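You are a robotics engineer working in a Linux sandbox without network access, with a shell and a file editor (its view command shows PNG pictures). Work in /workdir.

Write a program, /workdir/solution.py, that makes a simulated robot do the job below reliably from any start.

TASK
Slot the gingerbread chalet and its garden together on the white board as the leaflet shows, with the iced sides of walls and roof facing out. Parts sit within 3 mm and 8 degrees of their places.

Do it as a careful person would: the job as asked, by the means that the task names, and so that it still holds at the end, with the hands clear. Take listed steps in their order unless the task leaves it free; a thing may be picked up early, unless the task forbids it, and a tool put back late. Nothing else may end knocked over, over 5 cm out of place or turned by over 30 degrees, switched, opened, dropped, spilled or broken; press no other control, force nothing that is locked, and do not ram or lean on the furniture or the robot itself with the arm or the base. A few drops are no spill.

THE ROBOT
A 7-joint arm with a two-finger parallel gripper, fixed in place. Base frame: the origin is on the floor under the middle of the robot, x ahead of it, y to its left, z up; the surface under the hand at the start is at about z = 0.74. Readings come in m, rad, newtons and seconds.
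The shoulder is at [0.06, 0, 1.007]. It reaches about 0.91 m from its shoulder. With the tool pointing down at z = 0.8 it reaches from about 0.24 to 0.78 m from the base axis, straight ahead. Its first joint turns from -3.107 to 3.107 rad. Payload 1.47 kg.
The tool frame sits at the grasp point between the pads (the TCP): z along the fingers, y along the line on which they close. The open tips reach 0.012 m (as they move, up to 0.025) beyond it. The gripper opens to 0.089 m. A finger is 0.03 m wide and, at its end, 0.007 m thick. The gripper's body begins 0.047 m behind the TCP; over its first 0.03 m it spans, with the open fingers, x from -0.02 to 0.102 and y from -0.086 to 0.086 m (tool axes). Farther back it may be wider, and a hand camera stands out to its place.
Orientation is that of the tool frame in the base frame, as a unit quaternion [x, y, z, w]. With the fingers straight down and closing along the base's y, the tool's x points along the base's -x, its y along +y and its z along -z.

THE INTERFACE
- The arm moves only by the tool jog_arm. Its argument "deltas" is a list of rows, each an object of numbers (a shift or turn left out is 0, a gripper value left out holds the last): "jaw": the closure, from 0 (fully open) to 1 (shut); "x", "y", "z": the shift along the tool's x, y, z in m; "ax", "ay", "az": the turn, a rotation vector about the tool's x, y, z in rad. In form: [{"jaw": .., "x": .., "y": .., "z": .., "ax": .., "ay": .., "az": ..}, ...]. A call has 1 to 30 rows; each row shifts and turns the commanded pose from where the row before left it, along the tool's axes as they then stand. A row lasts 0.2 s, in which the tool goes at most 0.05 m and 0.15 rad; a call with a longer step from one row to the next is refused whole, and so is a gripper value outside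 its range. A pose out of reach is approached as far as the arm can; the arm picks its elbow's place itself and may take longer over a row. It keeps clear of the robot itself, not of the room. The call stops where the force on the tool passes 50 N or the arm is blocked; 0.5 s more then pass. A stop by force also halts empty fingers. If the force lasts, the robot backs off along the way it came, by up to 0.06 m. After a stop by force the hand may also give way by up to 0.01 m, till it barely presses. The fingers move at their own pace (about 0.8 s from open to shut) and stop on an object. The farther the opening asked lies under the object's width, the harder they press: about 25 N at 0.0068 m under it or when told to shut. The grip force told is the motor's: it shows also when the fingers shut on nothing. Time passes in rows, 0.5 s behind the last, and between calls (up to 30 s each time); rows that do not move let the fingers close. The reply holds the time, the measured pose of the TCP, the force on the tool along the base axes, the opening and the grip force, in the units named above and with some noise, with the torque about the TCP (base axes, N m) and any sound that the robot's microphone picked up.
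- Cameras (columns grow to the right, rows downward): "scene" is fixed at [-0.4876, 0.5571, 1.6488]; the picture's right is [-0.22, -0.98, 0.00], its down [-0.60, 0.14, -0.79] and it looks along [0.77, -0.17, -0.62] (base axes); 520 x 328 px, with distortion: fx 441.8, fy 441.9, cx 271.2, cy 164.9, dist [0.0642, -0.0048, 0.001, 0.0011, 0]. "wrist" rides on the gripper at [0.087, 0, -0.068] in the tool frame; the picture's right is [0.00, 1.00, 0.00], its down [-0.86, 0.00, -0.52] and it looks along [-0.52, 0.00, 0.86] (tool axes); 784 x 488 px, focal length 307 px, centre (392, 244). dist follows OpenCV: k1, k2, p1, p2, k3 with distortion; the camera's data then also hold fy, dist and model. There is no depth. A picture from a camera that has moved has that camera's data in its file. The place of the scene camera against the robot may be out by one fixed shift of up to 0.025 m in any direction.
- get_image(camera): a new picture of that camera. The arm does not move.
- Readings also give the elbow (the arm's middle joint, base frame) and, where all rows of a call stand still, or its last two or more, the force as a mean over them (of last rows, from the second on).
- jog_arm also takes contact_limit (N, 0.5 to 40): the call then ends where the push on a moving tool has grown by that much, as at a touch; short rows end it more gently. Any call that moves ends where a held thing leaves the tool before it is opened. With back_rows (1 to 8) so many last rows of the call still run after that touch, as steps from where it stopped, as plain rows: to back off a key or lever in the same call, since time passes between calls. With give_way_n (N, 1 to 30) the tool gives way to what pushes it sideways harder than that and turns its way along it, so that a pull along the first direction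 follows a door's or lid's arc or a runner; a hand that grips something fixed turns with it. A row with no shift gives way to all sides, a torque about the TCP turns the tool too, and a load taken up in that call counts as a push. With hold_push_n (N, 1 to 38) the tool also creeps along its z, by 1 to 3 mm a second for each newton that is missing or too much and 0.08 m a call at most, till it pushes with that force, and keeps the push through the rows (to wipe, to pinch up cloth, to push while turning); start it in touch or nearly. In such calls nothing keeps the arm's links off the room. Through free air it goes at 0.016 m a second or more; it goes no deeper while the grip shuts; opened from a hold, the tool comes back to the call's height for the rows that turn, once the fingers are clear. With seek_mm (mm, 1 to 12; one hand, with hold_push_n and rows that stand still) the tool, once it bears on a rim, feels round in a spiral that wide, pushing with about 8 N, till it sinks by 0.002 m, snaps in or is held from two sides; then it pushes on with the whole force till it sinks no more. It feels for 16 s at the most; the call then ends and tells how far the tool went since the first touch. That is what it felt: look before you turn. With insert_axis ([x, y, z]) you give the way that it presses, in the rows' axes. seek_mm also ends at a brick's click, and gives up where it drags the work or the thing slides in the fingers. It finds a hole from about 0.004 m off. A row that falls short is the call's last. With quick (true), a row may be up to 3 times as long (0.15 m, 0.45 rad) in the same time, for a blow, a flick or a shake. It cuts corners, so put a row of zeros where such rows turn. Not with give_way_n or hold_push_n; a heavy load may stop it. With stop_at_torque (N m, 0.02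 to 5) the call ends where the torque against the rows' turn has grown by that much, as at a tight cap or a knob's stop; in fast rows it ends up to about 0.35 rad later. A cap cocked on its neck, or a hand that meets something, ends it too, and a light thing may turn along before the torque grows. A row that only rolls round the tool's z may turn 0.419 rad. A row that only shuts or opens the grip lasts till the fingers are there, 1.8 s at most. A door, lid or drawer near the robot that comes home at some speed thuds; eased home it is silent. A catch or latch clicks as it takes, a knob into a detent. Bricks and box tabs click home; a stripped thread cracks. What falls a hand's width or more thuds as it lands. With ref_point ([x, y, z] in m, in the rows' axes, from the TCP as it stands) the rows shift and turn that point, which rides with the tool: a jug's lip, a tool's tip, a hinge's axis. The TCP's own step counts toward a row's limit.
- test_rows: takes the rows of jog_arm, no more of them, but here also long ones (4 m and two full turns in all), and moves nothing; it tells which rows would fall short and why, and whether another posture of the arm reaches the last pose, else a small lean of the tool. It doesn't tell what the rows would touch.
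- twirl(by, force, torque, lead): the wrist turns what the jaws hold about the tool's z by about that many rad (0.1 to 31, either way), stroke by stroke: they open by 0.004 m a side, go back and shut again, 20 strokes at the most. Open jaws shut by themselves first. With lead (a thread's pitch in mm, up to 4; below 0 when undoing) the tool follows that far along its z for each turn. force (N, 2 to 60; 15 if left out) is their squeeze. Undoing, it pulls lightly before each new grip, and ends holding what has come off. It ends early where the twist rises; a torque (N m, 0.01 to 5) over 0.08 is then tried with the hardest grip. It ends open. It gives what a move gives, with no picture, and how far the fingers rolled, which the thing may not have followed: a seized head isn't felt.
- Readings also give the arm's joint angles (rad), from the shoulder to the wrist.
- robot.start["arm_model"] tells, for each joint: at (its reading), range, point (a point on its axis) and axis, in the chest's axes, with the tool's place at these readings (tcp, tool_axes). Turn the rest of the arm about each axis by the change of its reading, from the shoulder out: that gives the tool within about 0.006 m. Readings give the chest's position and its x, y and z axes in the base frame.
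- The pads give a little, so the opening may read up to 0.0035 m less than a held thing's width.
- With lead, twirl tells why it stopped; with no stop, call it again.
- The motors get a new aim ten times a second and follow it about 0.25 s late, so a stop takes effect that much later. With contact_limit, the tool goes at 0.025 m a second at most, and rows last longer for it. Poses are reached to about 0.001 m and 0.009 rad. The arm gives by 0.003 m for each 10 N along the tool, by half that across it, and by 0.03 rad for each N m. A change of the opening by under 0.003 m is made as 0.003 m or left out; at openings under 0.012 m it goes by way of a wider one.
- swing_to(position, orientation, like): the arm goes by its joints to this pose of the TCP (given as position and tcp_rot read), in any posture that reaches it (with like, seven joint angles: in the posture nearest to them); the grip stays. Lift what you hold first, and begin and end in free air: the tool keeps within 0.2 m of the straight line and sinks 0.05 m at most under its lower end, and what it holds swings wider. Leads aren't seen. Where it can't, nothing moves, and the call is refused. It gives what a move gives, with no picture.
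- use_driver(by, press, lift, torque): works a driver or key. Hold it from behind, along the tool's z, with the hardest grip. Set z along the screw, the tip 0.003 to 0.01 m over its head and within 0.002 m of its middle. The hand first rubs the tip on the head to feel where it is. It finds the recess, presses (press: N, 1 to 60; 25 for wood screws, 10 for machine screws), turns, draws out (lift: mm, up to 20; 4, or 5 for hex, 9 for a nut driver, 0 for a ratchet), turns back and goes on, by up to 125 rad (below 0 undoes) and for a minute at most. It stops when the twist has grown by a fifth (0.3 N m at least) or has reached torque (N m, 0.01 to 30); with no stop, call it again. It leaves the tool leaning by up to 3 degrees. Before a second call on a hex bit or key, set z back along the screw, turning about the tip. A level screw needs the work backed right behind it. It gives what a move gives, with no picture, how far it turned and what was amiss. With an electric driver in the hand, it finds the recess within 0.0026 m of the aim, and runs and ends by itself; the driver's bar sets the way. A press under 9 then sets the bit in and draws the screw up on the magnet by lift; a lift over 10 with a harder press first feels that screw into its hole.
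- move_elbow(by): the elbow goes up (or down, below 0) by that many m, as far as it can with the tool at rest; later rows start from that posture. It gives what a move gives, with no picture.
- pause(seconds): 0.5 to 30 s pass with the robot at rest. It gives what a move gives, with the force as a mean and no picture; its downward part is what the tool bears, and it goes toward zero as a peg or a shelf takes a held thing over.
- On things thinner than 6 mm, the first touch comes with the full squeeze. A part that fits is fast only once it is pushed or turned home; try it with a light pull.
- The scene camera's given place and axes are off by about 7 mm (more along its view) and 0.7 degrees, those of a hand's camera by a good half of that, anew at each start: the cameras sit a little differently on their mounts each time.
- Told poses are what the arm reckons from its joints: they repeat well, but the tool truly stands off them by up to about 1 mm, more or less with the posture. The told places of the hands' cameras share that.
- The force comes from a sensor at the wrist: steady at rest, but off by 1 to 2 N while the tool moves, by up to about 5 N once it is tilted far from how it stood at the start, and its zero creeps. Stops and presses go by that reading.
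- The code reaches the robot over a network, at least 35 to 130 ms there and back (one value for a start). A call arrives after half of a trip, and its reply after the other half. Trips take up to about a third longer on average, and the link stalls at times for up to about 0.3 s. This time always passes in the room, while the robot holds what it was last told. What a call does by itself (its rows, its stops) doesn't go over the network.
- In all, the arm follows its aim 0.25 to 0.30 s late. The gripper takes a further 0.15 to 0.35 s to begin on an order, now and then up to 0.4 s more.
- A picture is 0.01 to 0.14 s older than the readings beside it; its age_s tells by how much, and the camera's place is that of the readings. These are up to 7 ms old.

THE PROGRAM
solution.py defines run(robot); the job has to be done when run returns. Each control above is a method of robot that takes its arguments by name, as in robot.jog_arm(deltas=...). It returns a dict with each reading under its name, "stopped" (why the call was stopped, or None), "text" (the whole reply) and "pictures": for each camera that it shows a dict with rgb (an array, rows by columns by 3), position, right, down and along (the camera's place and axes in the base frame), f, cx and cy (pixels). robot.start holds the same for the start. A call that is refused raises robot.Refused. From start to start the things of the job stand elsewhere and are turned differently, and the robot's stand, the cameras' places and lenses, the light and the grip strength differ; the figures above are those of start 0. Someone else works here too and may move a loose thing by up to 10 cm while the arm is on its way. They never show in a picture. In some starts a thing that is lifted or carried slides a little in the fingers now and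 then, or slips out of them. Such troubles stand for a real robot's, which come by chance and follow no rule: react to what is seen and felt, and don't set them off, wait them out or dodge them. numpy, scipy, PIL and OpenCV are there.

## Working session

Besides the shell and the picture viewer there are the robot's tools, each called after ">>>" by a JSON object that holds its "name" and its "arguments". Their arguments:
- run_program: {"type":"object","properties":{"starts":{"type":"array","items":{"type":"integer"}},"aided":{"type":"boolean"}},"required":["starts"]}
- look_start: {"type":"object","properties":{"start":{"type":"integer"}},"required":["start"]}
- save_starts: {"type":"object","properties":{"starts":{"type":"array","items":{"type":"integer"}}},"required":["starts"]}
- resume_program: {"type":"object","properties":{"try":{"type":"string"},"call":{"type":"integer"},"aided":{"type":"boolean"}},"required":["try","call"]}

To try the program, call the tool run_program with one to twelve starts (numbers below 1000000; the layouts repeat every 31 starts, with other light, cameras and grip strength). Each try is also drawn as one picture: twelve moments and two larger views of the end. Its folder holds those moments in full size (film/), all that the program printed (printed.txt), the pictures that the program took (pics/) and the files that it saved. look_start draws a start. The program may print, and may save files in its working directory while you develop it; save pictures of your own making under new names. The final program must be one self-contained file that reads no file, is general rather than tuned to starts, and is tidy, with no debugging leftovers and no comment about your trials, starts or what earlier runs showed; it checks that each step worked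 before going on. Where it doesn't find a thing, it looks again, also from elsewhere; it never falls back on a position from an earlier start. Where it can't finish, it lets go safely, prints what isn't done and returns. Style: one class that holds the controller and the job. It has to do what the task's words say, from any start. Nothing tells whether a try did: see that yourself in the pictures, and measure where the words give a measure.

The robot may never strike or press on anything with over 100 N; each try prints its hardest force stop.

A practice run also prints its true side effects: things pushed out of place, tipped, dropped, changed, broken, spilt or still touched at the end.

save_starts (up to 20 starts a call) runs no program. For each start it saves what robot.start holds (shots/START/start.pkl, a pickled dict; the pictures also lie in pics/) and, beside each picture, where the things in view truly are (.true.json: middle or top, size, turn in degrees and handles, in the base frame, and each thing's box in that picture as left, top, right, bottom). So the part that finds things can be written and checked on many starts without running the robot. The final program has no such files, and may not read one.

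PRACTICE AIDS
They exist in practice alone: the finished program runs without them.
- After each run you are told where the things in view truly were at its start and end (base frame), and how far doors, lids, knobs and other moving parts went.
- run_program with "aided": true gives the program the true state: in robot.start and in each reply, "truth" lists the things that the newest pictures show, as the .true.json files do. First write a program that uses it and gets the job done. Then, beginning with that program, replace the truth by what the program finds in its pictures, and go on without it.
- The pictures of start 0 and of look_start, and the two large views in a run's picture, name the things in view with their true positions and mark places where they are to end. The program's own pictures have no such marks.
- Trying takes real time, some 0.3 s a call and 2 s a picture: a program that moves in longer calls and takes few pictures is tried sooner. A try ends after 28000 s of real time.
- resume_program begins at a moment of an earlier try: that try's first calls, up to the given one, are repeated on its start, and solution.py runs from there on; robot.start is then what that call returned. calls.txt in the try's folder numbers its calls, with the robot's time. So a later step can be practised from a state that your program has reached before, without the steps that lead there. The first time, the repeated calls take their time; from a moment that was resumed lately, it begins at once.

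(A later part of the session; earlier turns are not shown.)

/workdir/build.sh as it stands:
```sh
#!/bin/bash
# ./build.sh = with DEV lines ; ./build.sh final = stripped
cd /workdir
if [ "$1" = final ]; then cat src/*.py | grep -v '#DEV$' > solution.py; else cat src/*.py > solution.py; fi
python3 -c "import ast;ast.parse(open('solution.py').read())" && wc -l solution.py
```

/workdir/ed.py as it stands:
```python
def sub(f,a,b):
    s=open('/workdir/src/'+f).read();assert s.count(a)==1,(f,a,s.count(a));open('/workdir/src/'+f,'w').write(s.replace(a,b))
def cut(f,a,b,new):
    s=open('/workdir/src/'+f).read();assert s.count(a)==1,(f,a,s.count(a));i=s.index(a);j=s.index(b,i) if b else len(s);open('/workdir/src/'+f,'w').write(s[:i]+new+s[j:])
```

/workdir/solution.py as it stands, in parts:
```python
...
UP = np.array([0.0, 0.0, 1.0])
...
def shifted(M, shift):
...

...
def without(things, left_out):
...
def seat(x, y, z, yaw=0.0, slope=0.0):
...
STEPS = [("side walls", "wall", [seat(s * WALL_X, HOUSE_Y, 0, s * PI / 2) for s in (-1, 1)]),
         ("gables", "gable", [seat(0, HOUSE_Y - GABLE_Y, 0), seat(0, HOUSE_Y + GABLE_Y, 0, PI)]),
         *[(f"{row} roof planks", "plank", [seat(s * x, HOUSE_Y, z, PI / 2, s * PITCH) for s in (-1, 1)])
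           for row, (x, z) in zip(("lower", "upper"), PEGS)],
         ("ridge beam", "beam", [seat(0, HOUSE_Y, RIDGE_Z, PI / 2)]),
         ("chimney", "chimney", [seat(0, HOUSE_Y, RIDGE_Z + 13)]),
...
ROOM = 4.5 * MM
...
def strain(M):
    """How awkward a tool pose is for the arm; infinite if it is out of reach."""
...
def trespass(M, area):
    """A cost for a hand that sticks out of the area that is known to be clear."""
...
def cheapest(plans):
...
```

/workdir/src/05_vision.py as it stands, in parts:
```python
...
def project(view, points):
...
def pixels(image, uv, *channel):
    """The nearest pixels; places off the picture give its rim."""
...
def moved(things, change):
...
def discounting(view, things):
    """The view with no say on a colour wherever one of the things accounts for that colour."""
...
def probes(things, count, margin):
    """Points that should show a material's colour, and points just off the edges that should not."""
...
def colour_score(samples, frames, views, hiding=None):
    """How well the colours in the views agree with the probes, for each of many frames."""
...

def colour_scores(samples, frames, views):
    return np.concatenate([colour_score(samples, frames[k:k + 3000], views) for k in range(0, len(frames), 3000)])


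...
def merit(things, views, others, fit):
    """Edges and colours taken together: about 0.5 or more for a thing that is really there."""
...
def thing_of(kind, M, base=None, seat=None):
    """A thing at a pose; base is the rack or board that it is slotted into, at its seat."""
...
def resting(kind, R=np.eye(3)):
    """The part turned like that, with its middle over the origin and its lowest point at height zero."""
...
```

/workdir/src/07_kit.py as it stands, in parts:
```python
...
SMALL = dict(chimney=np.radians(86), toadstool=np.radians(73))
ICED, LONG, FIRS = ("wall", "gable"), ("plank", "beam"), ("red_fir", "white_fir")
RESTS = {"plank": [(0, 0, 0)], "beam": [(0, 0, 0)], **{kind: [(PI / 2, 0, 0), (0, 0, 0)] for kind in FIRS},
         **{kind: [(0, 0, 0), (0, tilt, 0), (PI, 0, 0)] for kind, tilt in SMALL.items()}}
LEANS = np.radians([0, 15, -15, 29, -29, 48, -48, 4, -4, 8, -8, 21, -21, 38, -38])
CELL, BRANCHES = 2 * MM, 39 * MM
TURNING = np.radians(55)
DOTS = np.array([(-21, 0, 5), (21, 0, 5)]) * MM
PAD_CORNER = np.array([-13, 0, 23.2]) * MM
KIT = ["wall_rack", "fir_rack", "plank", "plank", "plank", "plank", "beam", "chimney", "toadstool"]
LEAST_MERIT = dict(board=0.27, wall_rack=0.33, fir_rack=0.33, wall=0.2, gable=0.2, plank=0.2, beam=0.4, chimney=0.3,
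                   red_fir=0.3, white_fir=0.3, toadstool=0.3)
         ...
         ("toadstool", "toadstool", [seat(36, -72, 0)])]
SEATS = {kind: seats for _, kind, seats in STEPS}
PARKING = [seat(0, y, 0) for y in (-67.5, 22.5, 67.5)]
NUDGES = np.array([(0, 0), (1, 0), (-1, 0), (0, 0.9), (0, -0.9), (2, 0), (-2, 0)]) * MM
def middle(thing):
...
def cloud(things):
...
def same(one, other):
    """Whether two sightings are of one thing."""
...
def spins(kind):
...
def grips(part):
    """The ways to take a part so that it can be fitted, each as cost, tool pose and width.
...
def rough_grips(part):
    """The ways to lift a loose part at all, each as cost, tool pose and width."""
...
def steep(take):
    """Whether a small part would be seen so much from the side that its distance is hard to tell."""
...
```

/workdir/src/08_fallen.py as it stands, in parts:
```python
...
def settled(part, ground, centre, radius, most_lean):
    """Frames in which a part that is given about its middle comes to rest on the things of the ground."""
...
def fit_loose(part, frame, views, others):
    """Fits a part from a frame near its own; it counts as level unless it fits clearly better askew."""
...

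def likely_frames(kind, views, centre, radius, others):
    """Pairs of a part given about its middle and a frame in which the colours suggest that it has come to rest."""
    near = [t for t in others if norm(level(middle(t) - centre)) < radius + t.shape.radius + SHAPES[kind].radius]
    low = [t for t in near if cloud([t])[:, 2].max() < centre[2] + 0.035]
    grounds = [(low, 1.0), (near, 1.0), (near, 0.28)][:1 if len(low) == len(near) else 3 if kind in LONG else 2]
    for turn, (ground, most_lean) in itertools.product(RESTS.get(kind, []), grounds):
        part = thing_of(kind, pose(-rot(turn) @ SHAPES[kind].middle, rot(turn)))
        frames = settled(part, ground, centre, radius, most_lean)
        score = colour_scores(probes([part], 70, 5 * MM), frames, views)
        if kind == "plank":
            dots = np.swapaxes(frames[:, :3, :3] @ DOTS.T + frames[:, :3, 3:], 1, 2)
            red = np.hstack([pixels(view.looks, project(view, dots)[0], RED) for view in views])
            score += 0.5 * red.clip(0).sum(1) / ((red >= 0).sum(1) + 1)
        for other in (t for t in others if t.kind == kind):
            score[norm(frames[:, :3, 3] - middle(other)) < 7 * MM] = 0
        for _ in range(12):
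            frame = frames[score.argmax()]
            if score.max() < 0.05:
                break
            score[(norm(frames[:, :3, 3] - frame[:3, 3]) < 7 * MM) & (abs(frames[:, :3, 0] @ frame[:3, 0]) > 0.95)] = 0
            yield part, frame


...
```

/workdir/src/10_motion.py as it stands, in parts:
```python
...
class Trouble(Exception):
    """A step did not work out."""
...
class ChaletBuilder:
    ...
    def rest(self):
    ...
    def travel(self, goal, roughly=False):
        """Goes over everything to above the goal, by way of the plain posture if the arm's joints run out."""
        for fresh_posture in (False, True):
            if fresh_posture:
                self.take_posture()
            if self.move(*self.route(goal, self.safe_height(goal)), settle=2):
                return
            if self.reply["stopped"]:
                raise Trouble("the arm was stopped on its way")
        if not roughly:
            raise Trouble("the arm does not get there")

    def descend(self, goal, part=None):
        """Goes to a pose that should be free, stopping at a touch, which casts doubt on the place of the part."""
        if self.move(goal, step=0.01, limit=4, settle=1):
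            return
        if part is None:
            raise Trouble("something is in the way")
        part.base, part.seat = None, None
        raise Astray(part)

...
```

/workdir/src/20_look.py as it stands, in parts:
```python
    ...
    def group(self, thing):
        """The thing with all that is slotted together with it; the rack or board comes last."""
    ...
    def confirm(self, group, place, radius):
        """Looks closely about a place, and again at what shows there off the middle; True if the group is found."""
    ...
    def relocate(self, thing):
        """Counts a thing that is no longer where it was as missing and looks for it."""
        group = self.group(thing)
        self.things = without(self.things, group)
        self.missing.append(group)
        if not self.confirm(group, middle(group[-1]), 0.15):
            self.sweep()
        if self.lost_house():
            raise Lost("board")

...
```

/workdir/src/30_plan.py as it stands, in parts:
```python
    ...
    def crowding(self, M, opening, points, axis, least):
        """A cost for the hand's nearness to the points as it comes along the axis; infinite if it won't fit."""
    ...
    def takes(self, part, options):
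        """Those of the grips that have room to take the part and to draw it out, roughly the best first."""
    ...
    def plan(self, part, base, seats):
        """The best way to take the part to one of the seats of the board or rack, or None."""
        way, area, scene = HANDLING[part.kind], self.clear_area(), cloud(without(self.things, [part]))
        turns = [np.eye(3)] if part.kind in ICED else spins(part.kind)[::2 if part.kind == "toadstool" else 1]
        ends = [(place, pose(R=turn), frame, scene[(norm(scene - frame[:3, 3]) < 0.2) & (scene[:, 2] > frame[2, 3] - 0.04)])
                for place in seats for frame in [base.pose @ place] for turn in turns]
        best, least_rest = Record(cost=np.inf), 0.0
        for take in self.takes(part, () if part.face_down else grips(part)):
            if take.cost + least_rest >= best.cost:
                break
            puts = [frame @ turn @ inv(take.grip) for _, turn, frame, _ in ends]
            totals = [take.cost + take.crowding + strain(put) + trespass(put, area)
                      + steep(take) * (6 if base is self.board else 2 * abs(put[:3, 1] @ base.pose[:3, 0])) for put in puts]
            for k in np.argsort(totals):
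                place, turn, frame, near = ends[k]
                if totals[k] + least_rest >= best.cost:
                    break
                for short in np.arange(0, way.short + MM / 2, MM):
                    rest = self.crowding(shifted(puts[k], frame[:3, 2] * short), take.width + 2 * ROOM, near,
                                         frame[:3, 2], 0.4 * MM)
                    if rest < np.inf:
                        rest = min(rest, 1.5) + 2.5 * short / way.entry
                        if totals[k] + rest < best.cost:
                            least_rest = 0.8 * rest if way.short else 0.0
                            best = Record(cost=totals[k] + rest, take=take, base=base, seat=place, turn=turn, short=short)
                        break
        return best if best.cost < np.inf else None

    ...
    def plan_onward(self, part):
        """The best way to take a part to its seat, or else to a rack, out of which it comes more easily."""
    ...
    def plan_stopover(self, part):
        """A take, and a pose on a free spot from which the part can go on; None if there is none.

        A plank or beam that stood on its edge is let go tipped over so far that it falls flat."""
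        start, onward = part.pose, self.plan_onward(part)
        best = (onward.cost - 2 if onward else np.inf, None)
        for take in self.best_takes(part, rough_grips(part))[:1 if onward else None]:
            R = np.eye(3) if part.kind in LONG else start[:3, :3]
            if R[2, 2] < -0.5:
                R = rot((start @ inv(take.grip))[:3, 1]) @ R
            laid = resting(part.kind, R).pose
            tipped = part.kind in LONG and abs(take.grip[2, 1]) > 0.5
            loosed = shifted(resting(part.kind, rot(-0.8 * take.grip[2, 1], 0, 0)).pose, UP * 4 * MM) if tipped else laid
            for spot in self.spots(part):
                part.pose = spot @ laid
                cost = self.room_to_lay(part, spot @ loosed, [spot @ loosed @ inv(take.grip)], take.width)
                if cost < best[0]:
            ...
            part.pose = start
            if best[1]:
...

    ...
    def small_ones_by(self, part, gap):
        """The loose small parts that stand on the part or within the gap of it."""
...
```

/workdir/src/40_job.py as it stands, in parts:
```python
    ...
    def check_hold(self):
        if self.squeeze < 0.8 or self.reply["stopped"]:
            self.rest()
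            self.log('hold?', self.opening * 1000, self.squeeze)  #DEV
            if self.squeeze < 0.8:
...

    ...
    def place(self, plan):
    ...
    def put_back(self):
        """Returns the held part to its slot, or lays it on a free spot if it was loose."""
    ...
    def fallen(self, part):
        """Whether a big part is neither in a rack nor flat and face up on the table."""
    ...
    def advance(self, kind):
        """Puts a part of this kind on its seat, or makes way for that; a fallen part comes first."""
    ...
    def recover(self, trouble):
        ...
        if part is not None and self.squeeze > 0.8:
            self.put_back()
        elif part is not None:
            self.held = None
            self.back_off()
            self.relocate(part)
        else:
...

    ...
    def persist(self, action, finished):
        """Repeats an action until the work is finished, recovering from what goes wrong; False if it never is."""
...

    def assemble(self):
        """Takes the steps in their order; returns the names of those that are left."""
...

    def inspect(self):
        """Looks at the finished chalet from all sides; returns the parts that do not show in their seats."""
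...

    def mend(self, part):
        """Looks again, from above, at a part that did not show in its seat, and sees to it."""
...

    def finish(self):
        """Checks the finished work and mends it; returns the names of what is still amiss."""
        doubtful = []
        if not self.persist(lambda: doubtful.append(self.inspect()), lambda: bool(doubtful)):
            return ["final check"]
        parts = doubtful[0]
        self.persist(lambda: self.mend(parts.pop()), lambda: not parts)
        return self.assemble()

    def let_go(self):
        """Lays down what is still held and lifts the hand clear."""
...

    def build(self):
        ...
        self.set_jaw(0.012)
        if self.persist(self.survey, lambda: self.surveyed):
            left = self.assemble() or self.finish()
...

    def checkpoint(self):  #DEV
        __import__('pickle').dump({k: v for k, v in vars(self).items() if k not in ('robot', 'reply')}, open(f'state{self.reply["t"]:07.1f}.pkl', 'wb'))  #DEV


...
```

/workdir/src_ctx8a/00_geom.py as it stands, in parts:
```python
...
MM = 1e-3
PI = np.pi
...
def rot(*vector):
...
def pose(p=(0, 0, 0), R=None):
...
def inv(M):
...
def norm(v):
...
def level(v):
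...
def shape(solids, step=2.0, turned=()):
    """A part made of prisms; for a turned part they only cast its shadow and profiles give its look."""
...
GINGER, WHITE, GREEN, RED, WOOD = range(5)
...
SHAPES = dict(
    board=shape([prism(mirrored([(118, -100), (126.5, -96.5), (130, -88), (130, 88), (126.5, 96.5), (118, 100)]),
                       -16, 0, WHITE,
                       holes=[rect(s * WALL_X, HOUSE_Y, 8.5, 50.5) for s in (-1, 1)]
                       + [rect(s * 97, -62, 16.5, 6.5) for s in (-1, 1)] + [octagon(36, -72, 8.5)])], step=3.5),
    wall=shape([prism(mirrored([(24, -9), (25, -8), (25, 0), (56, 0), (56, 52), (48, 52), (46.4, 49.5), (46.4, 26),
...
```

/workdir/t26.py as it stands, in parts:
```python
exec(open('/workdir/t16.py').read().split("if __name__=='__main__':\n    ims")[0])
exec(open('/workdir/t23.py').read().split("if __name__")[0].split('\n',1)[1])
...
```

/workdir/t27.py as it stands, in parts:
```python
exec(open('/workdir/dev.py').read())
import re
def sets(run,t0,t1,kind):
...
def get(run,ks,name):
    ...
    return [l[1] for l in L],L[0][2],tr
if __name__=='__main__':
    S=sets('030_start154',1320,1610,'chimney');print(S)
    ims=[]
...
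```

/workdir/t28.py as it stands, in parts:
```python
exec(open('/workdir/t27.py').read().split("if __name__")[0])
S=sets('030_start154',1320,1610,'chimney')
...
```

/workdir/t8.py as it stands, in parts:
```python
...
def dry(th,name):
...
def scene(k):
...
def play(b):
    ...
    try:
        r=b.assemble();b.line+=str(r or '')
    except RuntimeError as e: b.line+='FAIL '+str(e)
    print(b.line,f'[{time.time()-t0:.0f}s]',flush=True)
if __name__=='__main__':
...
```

```bash
cd /workdir && cat > /tmp/p.py <<'E'
exec(open('/workdir/ed.py').read())
cut('08_fallen.py','def likely_frames(',None,'''def own_colour(things, frames, views, hiding=None):
    """The share of the things' faces that show their colours; it tells most where the ground is as brown as they are."""
    inner, outer = probes(things, 120, 0.0)
    return colour_scores((inner, outer[:0]), frames, views, hiding) + 0.5


def likely_frames(kind, views, shown, centre, radius, others):
    """Pairs of a part given about its middle and a frame in which the colours suggest that it has come to rest."""
    near = [t for t in others if norm(level(middle(t) - centre)) < radius + t.shape.radius + SHAPES[kind].radius]
    low = [t for t in near if cloud([t])[:, 2].max() < centre[2] + 0.035]
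    grounds = [(low, 1.0), (near, 1.0), (near, 0.28)][:1 if len(low) == len(near) else 3 if kind in LONG else 2]
    for turn, (ground, most_lean) in itertools.product(RESTS.get(kind, []), grounds):
        part = thing_of(kind, pose(-rot(turn) @ SHAPES[kind].middle, rot(turn)))
        frames = settled(part, ground, centre, radius, most_lean)
        if kind in SMALL and ground is near:
            score = (own_colour([part], frames, views) - 0.5) * (frames[:, 2, 3] > centre[2] + ROOF)
        else:
            score = colour_scores(probes([part], 70, 5 * MM), frames, shown)
        if kind == "plank":
            dots = np.swapaxes(frames[:, :3, :3] @ DOTS.T + frames[:, :3, 3:], 1, 2)
            red = np.hstack([pixels(view.looks, project(view, dots)[0], RED) for view in shown])
            score += 0.5 * red.clip(0).sum(1) / ((red >= 0).sum(1) + 1)
        for other in (t for t in others if t.kind == kind):
            score[norm(frames[:, :3, 3] - middle(other)) < 7 * MM] = 0
        for _ in range(12):
            frame = frames[score.argmax()]
            if score.max() < 0.05:
                break
            score[(norm(frames[:, :3, 3] - frame[:3, 3]) < 7 * MM) & (abs(frames[:, :3, 0] @ frame[:3, 0]) > 0.95)] = 0
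            yield part, frame


def detect_loose(kind, views, centre, radius, others, slots):
    """How sure the likeliest pose of a part is, and the part there; it may rest on other things or in a slot."""
    def judge(part, frame):
        fit = fit_loose(part, frame, views, others)
        things = moved([part], fit.frame)
        evidence = merit(things, shown, others, fit)
        if kind in SMALL and fit.frame[2, 3] > centre[2] + ROOF:
            evidence = max(evidence, own_colour(things, np.eye(4)[None], views, [things + others, others])[0] - 0.57)
        score = min(1.0, 2 * evidence / LEAST_MERIT[kind]) * fit.support / 0.72
        return Record(score=score * (not any(same(things[0], t) for t in others)), things=things, part=part, frame=fit.frame)

    shown, upright = [discounting(view, others) for view in views], thing_of(kind, pose(-SHAPES[kind].middle))
    starts = [(upright, slot @ inv(upright.pose)) for slot in slots]
    tries = [judge(*start) for start in starts + list(likely_frames(kind, views, shown, centre, radius, others))]
    best = max(tries, key=lambda found: found.score, default=Record(score=0.0, things=None))
    if 0.5 < best.score < 1.15:
        turns = [(0.4, 0, 0), (-0.4, 0, 0), (0, 0.25, 0), (0, -0.25, 0)] + [(PI / 2, 0, 0)] * (kind in LONG)
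        best = max([best] + [judge(best.part, best.frame @ pose(R=rot(turn))) for turn in turns], key=lambda found: found.score)
    return best.score, best.things
''')
sub('05_vision.py','''def colour_scores(samples, frames, views):
    return np.concatenate([colour_score(samples, frames[k:k + 3000], views) for k in range(0, len(frames), 3000)])
''','''def colour_scores(samples, frames, views, hiding=None):
    return np.concatenate([colour_score(samples, frames[k:k + 3000], views, hiding) for k in range(0, len(frames), 3000)])
''')
sub('07_kit.py','CELL, BRANCHES = 2 * MM, 39 * MM','CELL, BRANCHES, ROOF = 2 * MM, 39 * MM, 50 * MM')
sub('10_motion.py','''            if self.reply["stopped"]:
                raise Trouble("the arm was stopped on its way")
''','''            if self.reply["stopped"]:
                self.check_hold()
                raise Trouble("the arm was stopped on its way")
''')
sub('10_motion.py','''        if part is None:
            raise Trouble("something is in the way")
''','''        if part is None:
            self.check_hold()
            raise Trouble("something is in the way")
''')
sub('40_job.py','''        if self.squeeze < 0.8 or self.reply["stopped"]:
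            self.rest()
''','''        if self.held is not None and (self.squeeze < 0.8 or self.reply["stopped"]):
            self.rest()
''')
E
python3 /tmp/p.py && ./build.sh && cat > t29.py <<'E'
exec(open('/workdir/t27.py').read().split("if __name__")[0])
exec(open('/workdir/t16.py').read().split("if __name__=='__main__':\n    ims")[0].replace("exec(open('/workdir/dev.py').read())",""))
S=sets('030_start154',1320,1610,'chimney')
for i in map(int,sys.argv[1:]):
    V,th,tr=get('030_start154',S[i][1],'chimney');B=[t for t in th if t.kind=='board'][0]
    ce=np.r_[B.pose[:2,3],B.pose[2,3]-.0165];t0=time.time()
    s,T_=detect_loose('chimney',V,ce,.15,th,[]);p=T_[0]
    print(i,round(s,2),np.round((middle(p)-tr['centre'])*1000,1),f'{time.time()-t0:.0f}s')
    roots={t.kind:t for t in th if t.kind in('board','wall_rack','fir_rack')}
    for t in th:
        if t.basekind: t.base=roots[t.basekind];t.seat=inv(t.base.pose)@t.pose
    b=dry(th+[p],'');b.board=B;b.table=ce[2];b.vacant=[t.pose for t in scene(30).things if t.kind in LONG]
    try:
        for _ in range(5):
            if p.base is b.board: break
            b.advance(p.kind)
    except Trouble as e: b.line+='FAIL '+str(e)
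    print(b.line)
E
(python3 t29.py 0 4 & python3 t29.py 5 7; wait)
```

```text
2108 solution.py
0 1.28 [0.1 0.  0.3] 19s
: PARK:ch 11.3/p54 ch 0.0 
4 1.27 [ 0.2 -0.1  0.4] 22s
: PARK:ch 10.4/p62 ch 0.0 
5 1.29 [ 0.  -0.3  0.2] 18s
: PARK:ch 11.6/p54 ch 0.0 
7 1.27 [ 0.2 -0.2  0.4] 18s
: PARK:ch 11.5/p54 ch 0.0 
```

```bash
cd /workdir && cat > /tmp/p.py <<'E'
exec(open('/workdir/ed.py').read())
sub('40_job.py','''            self.put_back()
        elif part is not None:
''','''            self.put_back()
            for doubtful in () if isinstance(trouble, Astray) else self.inspect():
                self.mend(doubtful)
        elif part is not None:
''')
cut('40_job.py','    def assemble(self):','    def inspect(self):','''    def steps_left(self):
        """The steps of the leaflet that have a seat still empty."""
        taken = [t.seat[:3, 3] for t in self.things if t.base is not None and t.base is self.board]
        return [(name, kind) for name, kind, seats in STEPS
                if sum(norm(place[:3, 3] - other) < MM for place in seats for other in taken) < len(seats)]

    def assemble(self):
        """Takes the steps in their order; False if one of them can't be done."""
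        while self.steps_left():
            step = self.steps_left()[0]
            if not self.persist(lambda: self.advance(step[1]), lambda: self.steps_left()[:1] != [step]):
                return False
        return True

''')
E
grep -n "" src/40_job.py | sed -n '/def open_seats/,/def fallen/p' | head -8; ./build.sh final; awk 'length>120{print FILENAME": "FNR": "length}' solution.py | wc -l; python3 -m pyflakes solution.py 2>&1 | head -5; ./build.sh
```

```text
240:    def open_seats(self, kind):
241:        """The seats that parts of this kind are to fill next."""
242:        taken = [t.seat[:3, 3] for t in self.things if t.kind == kind and t.base is self.board]
243:        rows = ([place for place in seats if all(norm(place[:3, 3] - other) > MM for other in taken)]
244:                for _, step_kind, seats in STEPS if step_kind == kind)
245:        return next(filter(None, rows), [])
246:
247:    def fallen(self, part):
2063 solution.py
13
python3.13: No module named pyflakes
2108 solution.py
```

```bash
cd /workdir && cat > /tmp/p.py <<'E'
exec(open('/workdir/ed.py').read())
sub('40_job.py','''            self.put_back()
        elif part is not None:
''','''            self.put_back()
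            for doubtful in () if isinstance(trouble, Astray) else self.inspect():
                self.mend(doubtful)
        elif part is not None:
''')
cut('40_job.py','    def open_seats(self, kind):','    def fallen(self, part):','''    def steps_left(self):
        """The steps of the leaflet that are not done, each with its seats that are still empty."""
        for name, kind, seats in STEPS:
            taken = [t.seat[:3, 3] for t in self.things if t.kind == kind and t.base and t.base is self.board]
            empty = [place for place in seats if all(norm(place[:3, 3] - other) > MM for other in taken)]
            if empty:
                yield Record(name=name, kind=kind, seats=empty)

    def open_seats(self, kind):
        """The seats that parts of this kind are to fill next."""
        return next((step.seats for step in self.steps_left() if step.kind == kind), [])

''')
cut('40_job.py','    def assemble(self):','    def inspect(self):','''    def next_step(self):
        return next((step.name for step in self.steps_left()), None)

    def assemble(self):
        """Takes the steps in their order, going back to one that came undone; True once all are done."""
        for _ in range(3 * len(STEPS)):
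            step = next(self.steps_left(), None)
            if step is None or not self.persist(lambda: self.advance(step.kind), lambda: self.next_step() != step.name):
                break
        return self.next_step() is None

''')
cut('40_job.py','    def finish(self):','    def let_go(self):','''    def finish(self):
        """Checks the finished work and mends it; True if all is well in the end."""
        doubtful = []
        if not self.persist(lambda: doubtful.append(self.inspect()), lambda: bool(doubtful)):
            return False
        parts = doubtful[0]
        return self.persist(lambda: self.mend(parts.pop()), lambda: not parts) and self.assemble()

''')
cut('40_job.py','''        if self.persist(self.survey, lambda: self.surveyed):''','    def checkpoint','''        done = self.persist(self.survey, lambda: self.surveyed) and self.assemble() and self.finish()
        self.let_go()
        print("done" if done else "not done: " + (", ".join(step.name for step in self.steps_left()) or "final check"))

''')
E
python3 /tmp/p.py && ./build.sh final && awk 'length>120{print FNR": "$0}' solution.py; python3 - <<'E'
import ast,re
s=open('/workdir/solution.py').read();t=ast.parse(s)
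names=[n.name for n in ast.walk(t) if isinstance(n,(ast.FunctionDef,ast.ClassDef))]+[x.id for n in t.body if isinstance(n,ast.Assign) for tt in n.targets for x in ast.walk(tt) if isinstance(x,ast.Name)]
print([n for n in names if len(re.findall(r'\b'+n+r'\b',s))<2])
for f in ast.walk(t):
    if isinstance(f,ast.FunctionDef):
        st={x.id for x in ast.walk(f) if isinstance(x,ast.Name) and isinstance(x.ctx,ast.Store)}|{a.arg for a in f.args.args};ld={x.id for x in ast.walk(f) if isinstance(x,ast.Name) and isinstance(x.ctx,ast.Load)}
        u=st-ld-{'_','self'}
        if u: print(f.name,u)
E
./build.sh
```

```text
2069 solution.py
497:     return np.concatenate([colour_score(samples, frames[k:k + 3000], views, hiding) for k in range(0, len(frames), 3000)])
763:     for roll, spin, pitch in itertools.product((0, 1, -1), spins(part.kind), np.radians([0, 25, -25, 40, -40, 55, -55])):
878:     """The share of the things' faces that show their colours; it tells most where the ground is as brown as they are."""
918:         return Record(score=score * (not any(same(things[0], t) for t in others)), things=things, part=part, frame=fit.frame)
926:         best = max([best] + [judge(best.part, best.frame @ pose(R=rot(turn))) for turn in turns], key=lambda found: found.score)
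1535:         for cost, M, width in sorted((option for option in options if option[0] < np.inf), key=lambda option: option[0]):
1540:                     yield Record(part=part, cost=cost, crowding=crowding, grip=inv(M) @ part.pose, width=width, axis=axis)
1550:         ends = [(place, pose(R=turn), frame, scene[(norm(scene - frame[:3, 3]) < 0.2) & (scene[:, 2] > frame[2, 3] - 0.04)])
1558:                       + steep(take) * (6 if base is self.board else 2 * abs(put[:3, 1] @ base.pose[:3, 0])) for put in puts]
1570:                             best = Record(cost=totals[k] + rest, take=take, base=base, seat=place, turn=turn, short=short)
1593:         ways = ways or [25 + take.cost + take.crowding for take in itertools.islice(self.takes(part, rough_grips(part)), 1)]
1623:             loosed = shifted(resting(part.kind, rot(-0.8 * take.grip[2, 1], 0, 0)).pose, UP * 4 * MM) if tipped else laid
1960:         plan = cheapest(self.plan_onward(part) for part in parts if self.fallen(part) or not self.small_ones_by(part, 3 * MM))
['SEATS']
colour_score {'total'}
2114 solution.py
```

```bash
cd /workdir && cat > /tmp/p.py <<'E'
exec(open('/workdir/ed.py').read())
sub('07_kit.py','SEATS = {kind: seats for _, kind, seats in STEPS}\n','')
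sub('05_vision.py','''    return np.concatenate([colour_score(samples, frames[k:k + 3000], views, hiding) for k in range(0, len(frames), 3000)])
''','''    batches = (frames[k:k + 3000] for k in range(0, len(frames), 3000))
    return np.concatenate([colour_score(samples, batch, views, hiding) for batch in batches])
''')
sub('07_kit.py','''    for roll, spin, pitch in itertools.product((0, 1, -1), spins(part.kind), np.radians([0, 25, -25, 40, -40, 55, -55])):
''','''    pitches = np.radians([0, 25, -25, 40, -40, 55, -55])
    for roll, spin, pitch in itertools.product((0, 1, -1), spins(part.kind), pitches):
''')
sub('08_fallen.py','''    """The share of the things' faces that show their colours; it tells most where the ground is as brown as they are."""''',
'''    """The share of the things' faces that show their colours: the only sign where the ground is as brown."""''')
sub('08_fallen.py','''        score = min(1.0, 2 * evidence / LEAST_MERIT[kind]) * fit.support / 0.72
        return Record(score=score * (not any(same(things[0], t) for t in others)), things=things, part=part, frame=fit.frame)
''','''        new = not any(same(things[0], t) for t in others)
        score = new * min(1.0, 2 * evidence / LEAST_MERIT[kind]) * fit.support / 0.72
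        return Record(score=score, things=things, part=part, frame=fit.frame)
''')
sub('08_fallen.py','''        best = max([best] + [judge(best.part, best.frame @ pose(R=rot(turn))) for turn in turns], key=lambda found: found.score)
''','''        tries = [best] + [judge(best.part, best.frame @ pose(R=rot(turn))) for turn in turns]
        best = max(tries, key=lambda found: found.score)
''')
sub('30_plan.py','''        for cost, M, width in sorted((option for option in options if option[0] < np.inf), key=lambda option: option[0]):
''','''        options = [option for option in options if option[0] < np.inf]
        for cost, M, width in sorted(options, key=lambda option: option[0]):
''')
sub('30_plan.py','''                    yield Record(part=part, cost=cost, crowding=crowding, grip=inv(M) @ part.pose, width=width, axis=axis)
''','''                    grip = inv(M) @ part.pose
                    yield Record(part=part, cost=cost, crowding=crowding, grip=grip, width=width, axis=axis)
''')
cut('30_plan.py','''        ends = [(place, pose(R=turn)''','''        return best if best.cost < np.inf else None''','''        ends = []
        for place in seats:
            frame = base.pose @ place
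            near = scene[(norm(scene - frame[:3, 3]) < 0.2) & (scene[:, 2] > frame[2, 3] - 0.04)]
            ends += [(place, pose(R=turn), frame, near) for turn in turns]
        best, least_rest = Record(cost=np.inf), 0.0
        for take in self.takes(part, () if part.face_down else grips(part)):
            if take.cost + least_rest >= best.cost:
                break
            puts = [frame @ turn @ inv(take.grip) for _, turn, frame, _ in ends]
            doubts = [6 if base is self.board else 2 * abs(put[:3, 1] @ base.pose[:3, 0]) for put in puts]
            totals = [take.cost + take.crowding + strain(put) + trespass(put, area) + steep(take) * doubt
                      for put, doubt in zip(puts, doubts)]
            for k in np.argsort(totals):
                place, turn, frame, near = ends[k]
                if totals[k] + least_rest >= best.cost:
                    break
                for short in np.arange(0, way.short + MM / 2, MM):
                    rest = self.crowding(shifted(puts[k], frame[:3, 2] * short), take.width + 2 * ROOM, near,
                                         frame[:3, 2], 0.4 * MM)
                    if rest < np.inf:
                        rest = min(rest, 1.5) + 2.5 * short / way.entry
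                        if totals[k] + rest < best.cost:
                            least_rest = 0.8 * rest if way.short else 0.0
                            best = Record(cost=totals[k] + rest, take=take, base=base, seat=place, turn=turn,
                                          short=short)
                        break
''')
sub('30_plan.py','''        ways = ways or [25 + take.cost + take.crowding for take in itertools.islice(self.takes(part, rough_grips(part)), 1)]
        return min(ways, default=np.inf)
''','''        if ways:
            return min(ways)
        return next((25 + take.cost + take.crowding for take in self.takes(part, rough_grips(part))), np.inf)
''')
sub('30_plan.py','''            laid = resting(part.kind, R).pose
            tipped = part.kind in LONG and abs(take.grip[2, 1]) > 0.5
            loosed = shifted(resting(part.kind, rot(-0.8 * take.grip[2, 1], 0, 0)).pose, UP * 4 * MM) if tipped else laid
''','''            laid = loosed = resting(part.kind, R).pose
            if part.kind in LONG and abs(take.grip[2, 1]) > 0.5:
                loosed = shifted(resting(part.kind, rot(-0.8 * take.grip[2, 1], 0, 0)).pose, UP * 4 * MM)
''')
sub('40_job.py','''        plan = cheapest(self.plan_onward(part) for part in parts if self.fallen(part) or not self.small_ones_by(part, 3 * MM))
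''','''        plan = cheapest(self.plan_onward(part) for part in parts
                        if self.fallen(part) or not self.small_ones_by(part, 3 * MM))
''')
sub('20_look.py','''        self.missing.append(group)
        if not self.confirm(group, middle(group[-1]), 0.15):
''','''        group = next((lost for lost in self.missing if lost[-1] is group[-1]), group)
        self.missing = without(self.missing, [group]) + [group]
        if not self.confirm(group, middle(group[-1]), 0.15):
''')
E
python3 /tmp/p.py && ./build.sh final && awk 'length>120{print FNR": "$0}' solution.py; ./build.sh; grep -n SEATS t*.py e16.py | head -3; sed -i "s/r=b.assemble();b.line+=str(r or '')/r=b.assemble();b.line+='' if r else 'FAIL'/" t8.py; python3 t8.py 2 4 30 | cut -c1-150; python3 t26.py 1 3 8; cp -r src src_ctx8b
```

```text
2082 solution.py
2127 solution.py
2: ...../p20..pl 4.6/p20 DRAG:be 120/l30 .ch 0.0 ....to 0.8/p10  [5s]
4: .......PARK:to 0.0 ..STOP:ch 0.3+0.0/w23 laid86 hand0 PARK:ch 8.2/p56 ch 0.0 ./p10...to 3.1/p10  [11s]
30: .......DRAG:pl 60/l30 pl 4.0/p10 /p20.ch 0.3 ./p20../p10.to 3.3/p10  [7s]
1 pl t63 : STOP:pl 8.3+0.0/w31/p34/slant laid0 hand55 . [1s]
3 be t90 : STOP:be 4.3+0.0/w13 laid46 hand44 /p47/slant. [0s]
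8 pl t9 : /p10. [0s]
```

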